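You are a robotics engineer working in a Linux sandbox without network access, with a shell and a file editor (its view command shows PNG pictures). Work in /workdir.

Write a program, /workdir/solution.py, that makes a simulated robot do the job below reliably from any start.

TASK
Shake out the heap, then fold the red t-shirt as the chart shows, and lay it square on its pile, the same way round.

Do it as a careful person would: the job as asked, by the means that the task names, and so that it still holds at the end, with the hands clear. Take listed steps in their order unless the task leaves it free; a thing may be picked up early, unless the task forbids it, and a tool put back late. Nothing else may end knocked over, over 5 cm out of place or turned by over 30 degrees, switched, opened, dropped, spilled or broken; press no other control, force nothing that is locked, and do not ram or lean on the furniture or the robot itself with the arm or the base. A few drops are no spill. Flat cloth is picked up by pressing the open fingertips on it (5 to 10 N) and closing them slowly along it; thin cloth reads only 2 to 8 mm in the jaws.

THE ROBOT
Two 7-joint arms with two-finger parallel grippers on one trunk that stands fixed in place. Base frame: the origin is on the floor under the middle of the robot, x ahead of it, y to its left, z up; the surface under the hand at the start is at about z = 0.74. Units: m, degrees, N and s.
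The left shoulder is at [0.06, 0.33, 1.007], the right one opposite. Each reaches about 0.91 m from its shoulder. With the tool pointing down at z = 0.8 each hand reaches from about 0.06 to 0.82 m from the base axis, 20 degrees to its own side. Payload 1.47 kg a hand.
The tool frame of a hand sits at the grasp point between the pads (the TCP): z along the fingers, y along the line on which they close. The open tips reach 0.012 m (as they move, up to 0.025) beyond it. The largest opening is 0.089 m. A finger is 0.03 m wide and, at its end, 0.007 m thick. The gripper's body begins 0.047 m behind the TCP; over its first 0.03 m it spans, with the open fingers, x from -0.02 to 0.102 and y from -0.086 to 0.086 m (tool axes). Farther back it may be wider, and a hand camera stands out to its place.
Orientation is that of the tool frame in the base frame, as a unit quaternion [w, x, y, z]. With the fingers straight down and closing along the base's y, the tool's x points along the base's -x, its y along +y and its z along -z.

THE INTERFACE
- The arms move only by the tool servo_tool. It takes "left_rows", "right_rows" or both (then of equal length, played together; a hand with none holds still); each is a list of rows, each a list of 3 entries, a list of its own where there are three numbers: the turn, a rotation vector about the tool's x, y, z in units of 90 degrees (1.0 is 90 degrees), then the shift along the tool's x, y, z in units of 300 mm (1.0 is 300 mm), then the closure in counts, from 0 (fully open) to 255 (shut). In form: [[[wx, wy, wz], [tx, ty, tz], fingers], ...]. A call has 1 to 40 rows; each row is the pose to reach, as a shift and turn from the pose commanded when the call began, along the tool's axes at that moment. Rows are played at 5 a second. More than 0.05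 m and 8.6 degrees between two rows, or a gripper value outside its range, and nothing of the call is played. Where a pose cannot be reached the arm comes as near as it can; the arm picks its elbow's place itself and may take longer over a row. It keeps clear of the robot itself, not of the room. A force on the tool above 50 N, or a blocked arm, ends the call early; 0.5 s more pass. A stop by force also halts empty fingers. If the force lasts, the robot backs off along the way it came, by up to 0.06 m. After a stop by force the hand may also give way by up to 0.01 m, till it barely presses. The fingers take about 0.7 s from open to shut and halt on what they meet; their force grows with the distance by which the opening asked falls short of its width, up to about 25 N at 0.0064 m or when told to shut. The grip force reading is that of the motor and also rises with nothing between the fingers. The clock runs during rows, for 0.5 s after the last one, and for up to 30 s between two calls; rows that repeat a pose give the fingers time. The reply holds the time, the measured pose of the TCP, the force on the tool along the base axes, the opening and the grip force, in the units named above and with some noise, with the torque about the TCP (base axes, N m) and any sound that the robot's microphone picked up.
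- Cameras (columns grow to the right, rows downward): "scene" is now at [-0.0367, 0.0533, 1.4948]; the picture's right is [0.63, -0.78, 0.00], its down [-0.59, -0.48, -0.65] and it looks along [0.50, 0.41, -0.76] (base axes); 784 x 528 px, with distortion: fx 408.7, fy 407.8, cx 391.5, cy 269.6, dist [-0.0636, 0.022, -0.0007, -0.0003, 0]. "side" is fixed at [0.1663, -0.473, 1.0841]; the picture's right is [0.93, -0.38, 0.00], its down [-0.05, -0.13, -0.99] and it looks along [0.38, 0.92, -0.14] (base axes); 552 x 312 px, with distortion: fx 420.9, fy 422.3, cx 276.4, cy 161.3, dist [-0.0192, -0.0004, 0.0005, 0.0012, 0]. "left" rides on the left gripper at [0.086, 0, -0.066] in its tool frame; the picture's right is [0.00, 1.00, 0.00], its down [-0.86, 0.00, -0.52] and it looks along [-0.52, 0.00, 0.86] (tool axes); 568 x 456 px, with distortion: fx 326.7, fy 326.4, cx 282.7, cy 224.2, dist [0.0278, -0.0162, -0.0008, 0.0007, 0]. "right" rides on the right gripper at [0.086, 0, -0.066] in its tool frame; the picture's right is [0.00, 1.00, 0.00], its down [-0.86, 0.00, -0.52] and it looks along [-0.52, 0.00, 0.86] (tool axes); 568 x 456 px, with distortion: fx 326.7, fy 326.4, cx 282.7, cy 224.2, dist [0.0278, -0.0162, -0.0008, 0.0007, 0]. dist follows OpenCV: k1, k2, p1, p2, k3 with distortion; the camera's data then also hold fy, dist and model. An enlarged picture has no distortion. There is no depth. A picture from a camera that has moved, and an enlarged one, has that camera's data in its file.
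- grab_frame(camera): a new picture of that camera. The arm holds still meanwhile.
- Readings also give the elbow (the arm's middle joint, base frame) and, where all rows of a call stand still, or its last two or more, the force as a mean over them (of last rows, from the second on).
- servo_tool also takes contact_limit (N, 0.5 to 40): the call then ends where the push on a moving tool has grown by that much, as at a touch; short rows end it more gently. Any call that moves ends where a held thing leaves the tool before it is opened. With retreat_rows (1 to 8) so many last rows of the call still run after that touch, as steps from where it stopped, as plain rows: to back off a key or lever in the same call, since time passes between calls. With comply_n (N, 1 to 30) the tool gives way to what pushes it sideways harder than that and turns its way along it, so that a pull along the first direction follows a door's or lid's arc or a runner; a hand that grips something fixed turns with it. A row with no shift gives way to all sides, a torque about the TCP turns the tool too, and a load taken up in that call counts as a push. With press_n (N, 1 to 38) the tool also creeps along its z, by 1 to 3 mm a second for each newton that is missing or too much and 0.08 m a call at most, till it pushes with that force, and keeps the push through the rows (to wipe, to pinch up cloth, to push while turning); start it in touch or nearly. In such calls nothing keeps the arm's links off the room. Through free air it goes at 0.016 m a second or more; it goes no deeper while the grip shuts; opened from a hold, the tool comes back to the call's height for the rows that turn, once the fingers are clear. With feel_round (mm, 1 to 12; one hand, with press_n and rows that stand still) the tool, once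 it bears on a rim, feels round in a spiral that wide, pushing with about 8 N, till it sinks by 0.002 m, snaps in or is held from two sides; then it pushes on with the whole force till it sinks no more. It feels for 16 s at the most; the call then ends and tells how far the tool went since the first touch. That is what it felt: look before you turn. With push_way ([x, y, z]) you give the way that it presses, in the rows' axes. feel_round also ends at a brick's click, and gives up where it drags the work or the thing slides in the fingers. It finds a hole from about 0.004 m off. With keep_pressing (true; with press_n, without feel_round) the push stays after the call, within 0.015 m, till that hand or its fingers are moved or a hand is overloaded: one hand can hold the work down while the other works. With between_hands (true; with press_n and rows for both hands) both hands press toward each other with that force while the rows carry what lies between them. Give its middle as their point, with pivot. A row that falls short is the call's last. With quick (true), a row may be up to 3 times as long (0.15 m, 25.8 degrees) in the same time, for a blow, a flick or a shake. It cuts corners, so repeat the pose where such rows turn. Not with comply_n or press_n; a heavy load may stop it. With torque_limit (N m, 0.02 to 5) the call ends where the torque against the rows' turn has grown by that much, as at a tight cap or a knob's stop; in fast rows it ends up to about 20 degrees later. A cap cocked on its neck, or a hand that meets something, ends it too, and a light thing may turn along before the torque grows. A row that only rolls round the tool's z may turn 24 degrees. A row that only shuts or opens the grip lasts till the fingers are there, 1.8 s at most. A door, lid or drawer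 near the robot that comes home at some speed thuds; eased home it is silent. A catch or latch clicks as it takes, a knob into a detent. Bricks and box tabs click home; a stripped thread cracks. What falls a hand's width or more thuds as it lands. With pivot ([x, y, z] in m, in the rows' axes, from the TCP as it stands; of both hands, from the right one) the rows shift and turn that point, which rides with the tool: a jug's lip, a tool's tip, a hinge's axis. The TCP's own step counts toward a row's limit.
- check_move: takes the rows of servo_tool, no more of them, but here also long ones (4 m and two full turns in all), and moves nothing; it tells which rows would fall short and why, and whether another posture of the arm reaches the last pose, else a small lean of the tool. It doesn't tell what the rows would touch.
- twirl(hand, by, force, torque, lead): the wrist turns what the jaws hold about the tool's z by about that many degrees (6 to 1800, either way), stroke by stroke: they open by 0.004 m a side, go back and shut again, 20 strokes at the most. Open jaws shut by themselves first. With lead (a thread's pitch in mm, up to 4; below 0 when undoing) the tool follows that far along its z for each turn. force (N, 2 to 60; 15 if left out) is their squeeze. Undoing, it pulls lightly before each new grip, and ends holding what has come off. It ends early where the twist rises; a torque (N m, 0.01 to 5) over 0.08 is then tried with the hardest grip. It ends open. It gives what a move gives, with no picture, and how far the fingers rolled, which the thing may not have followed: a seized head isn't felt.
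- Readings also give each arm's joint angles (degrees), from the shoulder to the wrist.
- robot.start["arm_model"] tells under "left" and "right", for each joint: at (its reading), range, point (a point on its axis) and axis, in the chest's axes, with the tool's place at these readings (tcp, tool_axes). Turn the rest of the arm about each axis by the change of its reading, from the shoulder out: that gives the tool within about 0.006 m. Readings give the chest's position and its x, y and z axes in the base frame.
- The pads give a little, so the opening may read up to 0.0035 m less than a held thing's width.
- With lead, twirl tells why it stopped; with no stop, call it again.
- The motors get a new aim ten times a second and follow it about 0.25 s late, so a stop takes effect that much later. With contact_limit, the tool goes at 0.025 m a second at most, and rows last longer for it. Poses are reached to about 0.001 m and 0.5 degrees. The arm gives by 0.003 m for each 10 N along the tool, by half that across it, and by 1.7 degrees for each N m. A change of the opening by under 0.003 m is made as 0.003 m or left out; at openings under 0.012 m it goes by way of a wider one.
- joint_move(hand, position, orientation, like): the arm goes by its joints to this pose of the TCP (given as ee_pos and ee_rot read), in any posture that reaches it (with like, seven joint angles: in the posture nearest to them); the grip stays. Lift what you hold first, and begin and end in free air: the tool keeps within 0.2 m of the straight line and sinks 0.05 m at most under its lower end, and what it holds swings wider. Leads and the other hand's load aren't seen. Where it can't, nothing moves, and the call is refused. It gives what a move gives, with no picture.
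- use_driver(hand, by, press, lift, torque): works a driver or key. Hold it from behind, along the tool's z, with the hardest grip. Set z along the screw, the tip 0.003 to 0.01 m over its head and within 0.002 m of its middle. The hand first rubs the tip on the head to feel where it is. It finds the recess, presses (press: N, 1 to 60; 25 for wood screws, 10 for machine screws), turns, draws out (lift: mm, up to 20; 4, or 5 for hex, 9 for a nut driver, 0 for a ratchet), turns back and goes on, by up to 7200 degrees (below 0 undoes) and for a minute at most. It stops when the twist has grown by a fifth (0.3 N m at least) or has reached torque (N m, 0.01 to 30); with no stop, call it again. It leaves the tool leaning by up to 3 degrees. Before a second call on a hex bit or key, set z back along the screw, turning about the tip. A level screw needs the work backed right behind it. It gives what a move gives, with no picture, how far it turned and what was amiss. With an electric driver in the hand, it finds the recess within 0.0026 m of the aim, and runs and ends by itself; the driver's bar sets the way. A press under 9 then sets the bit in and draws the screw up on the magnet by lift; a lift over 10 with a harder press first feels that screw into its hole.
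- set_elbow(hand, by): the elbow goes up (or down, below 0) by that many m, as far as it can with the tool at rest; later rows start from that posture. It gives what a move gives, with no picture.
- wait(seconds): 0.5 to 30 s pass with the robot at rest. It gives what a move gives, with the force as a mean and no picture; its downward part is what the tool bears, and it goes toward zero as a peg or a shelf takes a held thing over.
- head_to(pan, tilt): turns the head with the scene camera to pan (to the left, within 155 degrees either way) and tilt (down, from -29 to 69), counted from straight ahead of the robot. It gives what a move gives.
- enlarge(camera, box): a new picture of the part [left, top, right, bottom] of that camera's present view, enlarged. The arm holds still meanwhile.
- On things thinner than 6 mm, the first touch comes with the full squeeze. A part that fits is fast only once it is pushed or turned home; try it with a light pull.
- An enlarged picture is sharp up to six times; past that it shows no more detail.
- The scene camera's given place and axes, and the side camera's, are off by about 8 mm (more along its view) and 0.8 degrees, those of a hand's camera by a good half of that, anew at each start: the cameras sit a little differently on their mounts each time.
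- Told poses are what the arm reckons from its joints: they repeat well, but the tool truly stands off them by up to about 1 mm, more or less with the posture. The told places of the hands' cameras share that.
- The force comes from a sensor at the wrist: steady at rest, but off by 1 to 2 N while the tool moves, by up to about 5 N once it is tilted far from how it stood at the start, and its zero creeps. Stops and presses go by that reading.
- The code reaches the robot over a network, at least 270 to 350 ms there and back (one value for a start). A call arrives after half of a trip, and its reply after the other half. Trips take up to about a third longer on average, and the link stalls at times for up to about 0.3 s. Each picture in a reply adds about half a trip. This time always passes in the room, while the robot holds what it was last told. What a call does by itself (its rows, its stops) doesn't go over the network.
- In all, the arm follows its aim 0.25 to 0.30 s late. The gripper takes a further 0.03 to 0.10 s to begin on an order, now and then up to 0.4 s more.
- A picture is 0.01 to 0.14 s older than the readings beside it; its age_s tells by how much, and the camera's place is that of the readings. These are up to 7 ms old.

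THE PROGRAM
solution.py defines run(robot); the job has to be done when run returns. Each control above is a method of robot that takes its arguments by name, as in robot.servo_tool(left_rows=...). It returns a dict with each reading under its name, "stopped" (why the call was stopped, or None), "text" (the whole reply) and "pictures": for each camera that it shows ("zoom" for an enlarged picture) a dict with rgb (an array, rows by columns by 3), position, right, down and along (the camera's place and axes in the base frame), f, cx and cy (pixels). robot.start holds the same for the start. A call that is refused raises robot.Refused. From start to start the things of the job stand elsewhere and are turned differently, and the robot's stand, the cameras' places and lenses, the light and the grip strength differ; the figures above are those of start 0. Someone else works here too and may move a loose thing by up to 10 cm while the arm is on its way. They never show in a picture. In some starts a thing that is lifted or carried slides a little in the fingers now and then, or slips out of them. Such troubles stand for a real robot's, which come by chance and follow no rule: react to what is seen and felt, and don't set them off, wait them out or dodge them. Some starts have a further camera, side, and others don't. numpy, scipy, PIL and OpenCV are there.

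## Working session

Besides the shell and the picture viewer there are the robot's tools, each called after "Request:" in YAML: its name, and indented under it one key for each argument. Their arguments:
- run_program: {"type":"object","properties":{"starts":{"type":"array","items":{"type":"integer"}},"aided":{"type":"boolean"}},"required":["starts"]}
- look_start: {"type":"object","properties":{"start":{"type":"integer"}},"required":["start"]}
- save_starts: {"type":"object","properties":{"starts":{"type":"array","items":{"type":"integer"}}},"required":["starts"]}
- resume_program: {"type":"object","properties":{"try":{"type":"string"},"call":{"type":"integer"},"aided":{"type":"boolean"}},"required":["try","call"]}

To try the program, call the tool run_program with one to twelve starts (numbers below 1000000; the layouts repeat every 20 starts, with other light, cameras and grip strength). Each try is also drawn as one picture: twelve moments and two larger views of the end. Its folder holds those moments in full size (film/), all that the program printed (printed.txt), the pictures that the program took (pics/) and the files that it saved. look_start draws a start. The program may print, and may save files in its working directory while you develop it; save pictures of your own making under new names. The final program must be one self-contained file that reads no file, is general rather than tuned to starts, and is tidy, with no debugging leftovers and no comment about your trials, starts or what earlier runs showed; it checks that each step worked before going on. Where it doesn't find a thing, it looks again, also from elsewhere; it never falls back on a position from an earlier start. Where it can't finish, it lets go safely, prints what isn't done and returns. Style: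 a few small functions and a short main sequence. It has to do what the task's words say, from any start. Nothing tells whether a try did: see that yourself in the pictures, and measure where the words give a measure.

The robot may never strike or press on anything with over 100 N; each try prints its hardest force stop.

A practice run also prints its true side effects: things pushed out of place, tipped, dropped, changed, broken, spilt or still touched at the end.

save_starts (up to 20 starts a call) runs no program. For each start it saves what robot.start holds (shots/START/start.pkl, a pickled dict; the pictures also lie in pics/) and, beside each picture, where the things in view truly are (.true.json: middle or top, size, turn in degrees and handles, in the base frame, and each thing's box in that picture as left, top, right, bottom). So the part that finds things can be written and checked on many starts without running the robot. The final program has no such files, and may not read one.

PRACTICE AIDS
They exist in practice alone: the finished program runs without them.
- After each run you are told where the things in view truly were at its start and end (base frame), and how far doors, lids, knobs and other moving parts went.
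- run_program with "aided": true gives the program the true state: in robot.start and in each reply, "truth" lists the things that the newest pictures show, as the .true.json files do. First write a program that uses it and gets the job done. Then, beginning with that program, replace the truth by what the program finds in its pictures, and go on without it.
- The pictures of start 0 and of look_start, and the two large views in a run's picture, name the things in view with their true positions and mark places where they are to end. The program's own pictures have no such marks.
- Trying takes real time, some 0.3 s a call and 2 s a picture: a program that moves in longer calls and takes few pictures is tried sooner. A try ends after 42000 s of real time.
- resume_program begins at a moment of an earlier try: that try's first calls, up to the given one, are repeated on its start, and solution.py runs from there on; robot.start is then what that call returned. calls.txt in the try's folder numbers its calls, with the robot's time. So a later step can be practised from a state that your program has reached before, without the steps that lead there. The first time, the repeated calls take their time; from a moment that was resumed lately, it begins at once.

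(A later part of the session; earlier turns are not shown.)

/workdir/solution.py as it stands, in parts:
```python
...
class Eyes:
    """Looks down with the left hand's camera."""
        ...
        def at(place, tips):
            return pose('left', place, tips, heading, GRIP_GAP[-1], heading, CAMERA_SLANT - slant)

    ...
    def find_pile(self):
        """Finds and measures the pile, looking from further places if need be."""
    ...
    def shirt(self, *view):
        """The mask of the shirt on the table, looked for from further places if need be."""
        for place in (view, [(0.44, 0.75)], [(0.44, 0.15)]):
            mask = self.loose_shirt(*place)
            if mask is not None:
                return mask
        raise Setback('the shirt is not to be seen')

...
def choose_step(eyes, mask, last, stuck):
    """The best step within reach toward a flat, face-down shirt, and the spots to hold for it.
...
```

View /workdir/dev/m1.png

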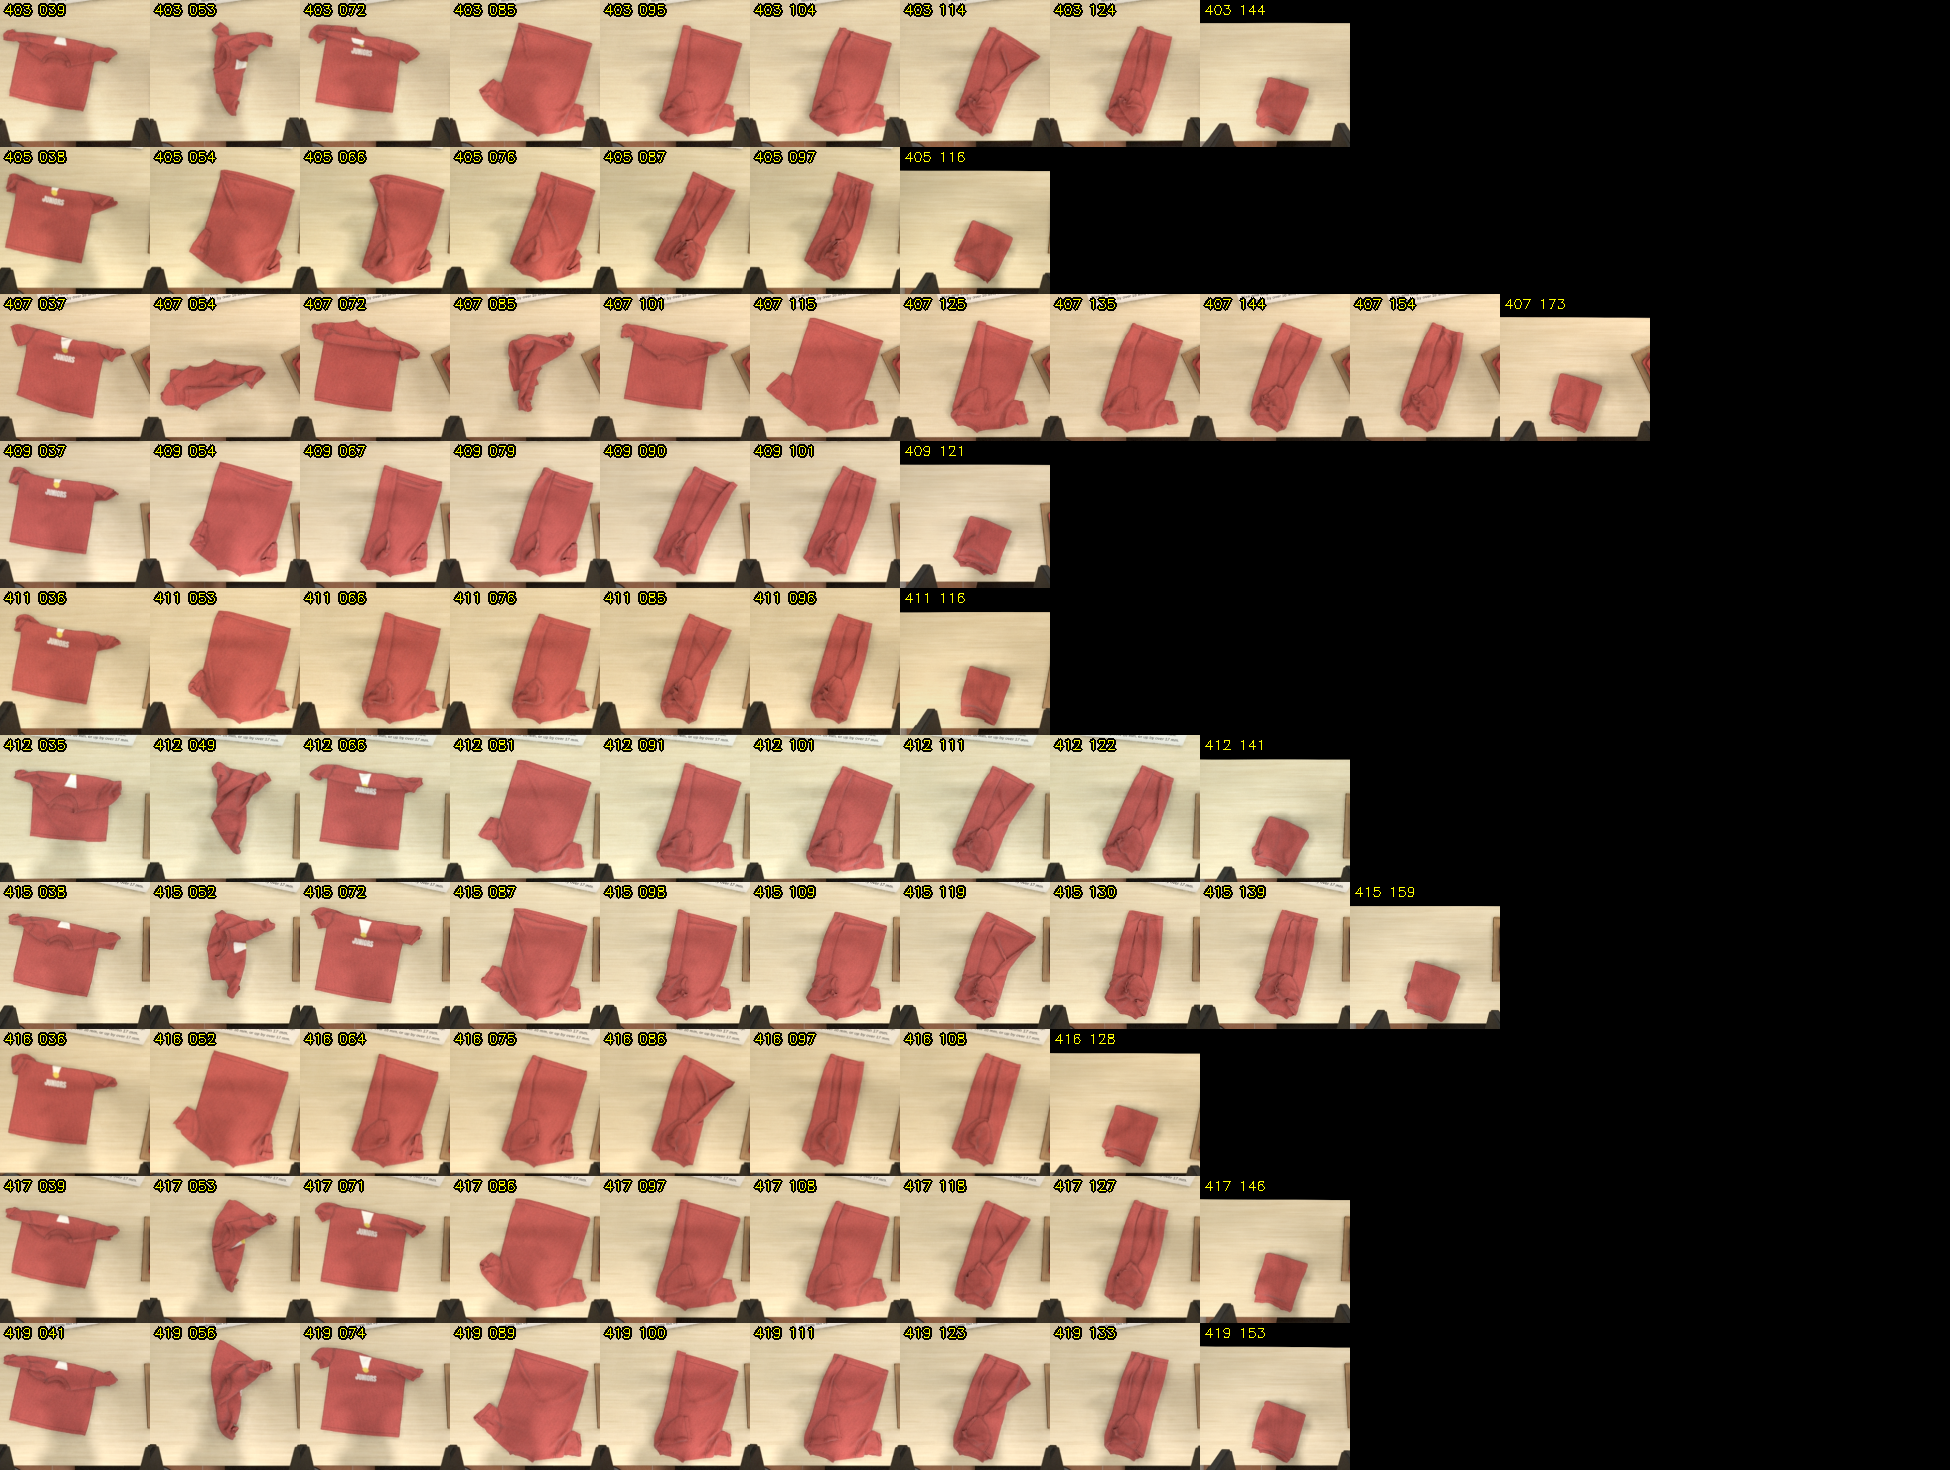

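```bash
cd /workdir; cat > /tmp/why.py <<'EOF'
import sys; sys.path.insert(0,'/workdir/dev')
exec(open('/workdir/solution.py').read())
import glob,json,types
def load(f):
    p=json.load(open(f[:-4]+'.json')); p={k:(np.array(v) if isinstance(v,list) else v) for k,v in p.items()}; p['rgb']=cv2.imread(f)[:,:,::-1].copy(); return p
for s,ks in ((407,[(37,shake_by_ends)]),(408,[(35,shake_by_ends),(64,shake_by_ends)])):
    fs=sorted(glob.glob(f'runs/028_start{s}/pics/*_left.png'))[1:]; q=fs[:4]
    e=Eyes(types.SimpleNamespace(at={},raise_elbows=lambda:None))
    def pic(v): e.arms.at['left']=v; return load(q.pop(0))
    e.picture=pic; e.find_pile()
    for k,last in ks:
        q[:]=[f'runs/028_start{s}/pics/{k:03d}_left.png']; m=e.shirt(); st,sp=choose_step(e,m,last,False); print(s,k,st.__name__,{h:x.xy.round(3) for h,x in sp.items()})
EOF
python3 /tmp/why.py; sed -n 30,50p runs/028_start407/calls.txt | tr '\n' ';'; echo; sed -n 29,68p runs/028_start408/calls.txt | tr '\n' ';'
```

```text
407 37 shake_by_ends {'left': array([0.65, 0.73]), 'right': array([0.273, 0.398])}
408 35 shake_by_ends {'left': array([0.636, 0.717]), 'right': array([0.294, 0.408])}
408 64 trail {'left': array([0.322, 0.482])}
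30 59.4 s servo_tool;31 60.6 s servo_tool;32 61.9 s servo_tool;33 63.3 s servo_tool;34 65.0 s servo_tool;35 68.1 s servo_tool;36 71.1 s servo_tool;37 75.5 s servo_tool;38 82.8 s servo_tool;39 86.2 s servo_tool;40 88.3 s servo_tool;41 88.6 s grab_frame;42 92.6 s joint_move;43 96.4 s servo_tool;44 97.6 s servo_tool;45 98.9 s servo_tool;46 100.9 s servo_tool;47 102.7 s servo_tool;48 106.2 s servo_tool;49 107.3 s servo_tool;50 108.4 s servo_tool;
29 56.0 s servo_tool;30 57.4 s servo_tool;31 59.0 s servo_tool;32 61.9 s servo_tool;33 65.4 s servo_tool;34 66.6 s servo_tool;35 67.9 s servo_tool;36 69.2 s servo_tool;37 70.8 s servo_tool;38 74.3 s servo_tool;39 76.2 s servo_tool;40 77.5 s servo_tool;41 78.5 s servo_tool;42 79.6 s servo_tool;43 80.8 s servo_tool;44 81.9 s servo_tool;45 85.5 s servo_tool;46 89.5 s servo_tool;47 92.8 s servo_tool;48 95.2 s servo_tool;49 95.6 s grab_frame;50 99.8 s servo_tool;51 101.1 s servo_tool;52 102.4 s servo_tool;53 104.1 s servo_tool;54 112.5 s servo_tool;55 115.2 s servo_tool;56 117.3 s servo_tool;57 117.7 s grab_frame;58 121.7 s servo_tool;59 123.0 s servo_tool;60 124.2 s servo_tool;61 126.4 s servo_tool;62 129.7 s servo_tool;63 131.6 s servo_tool;64 132.7 s servo_tool;65 133.9 s servo_tool;66 135.0 s servo_tool;67 138.6 s servo_tool;68 142.6 s servo_tool;
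```

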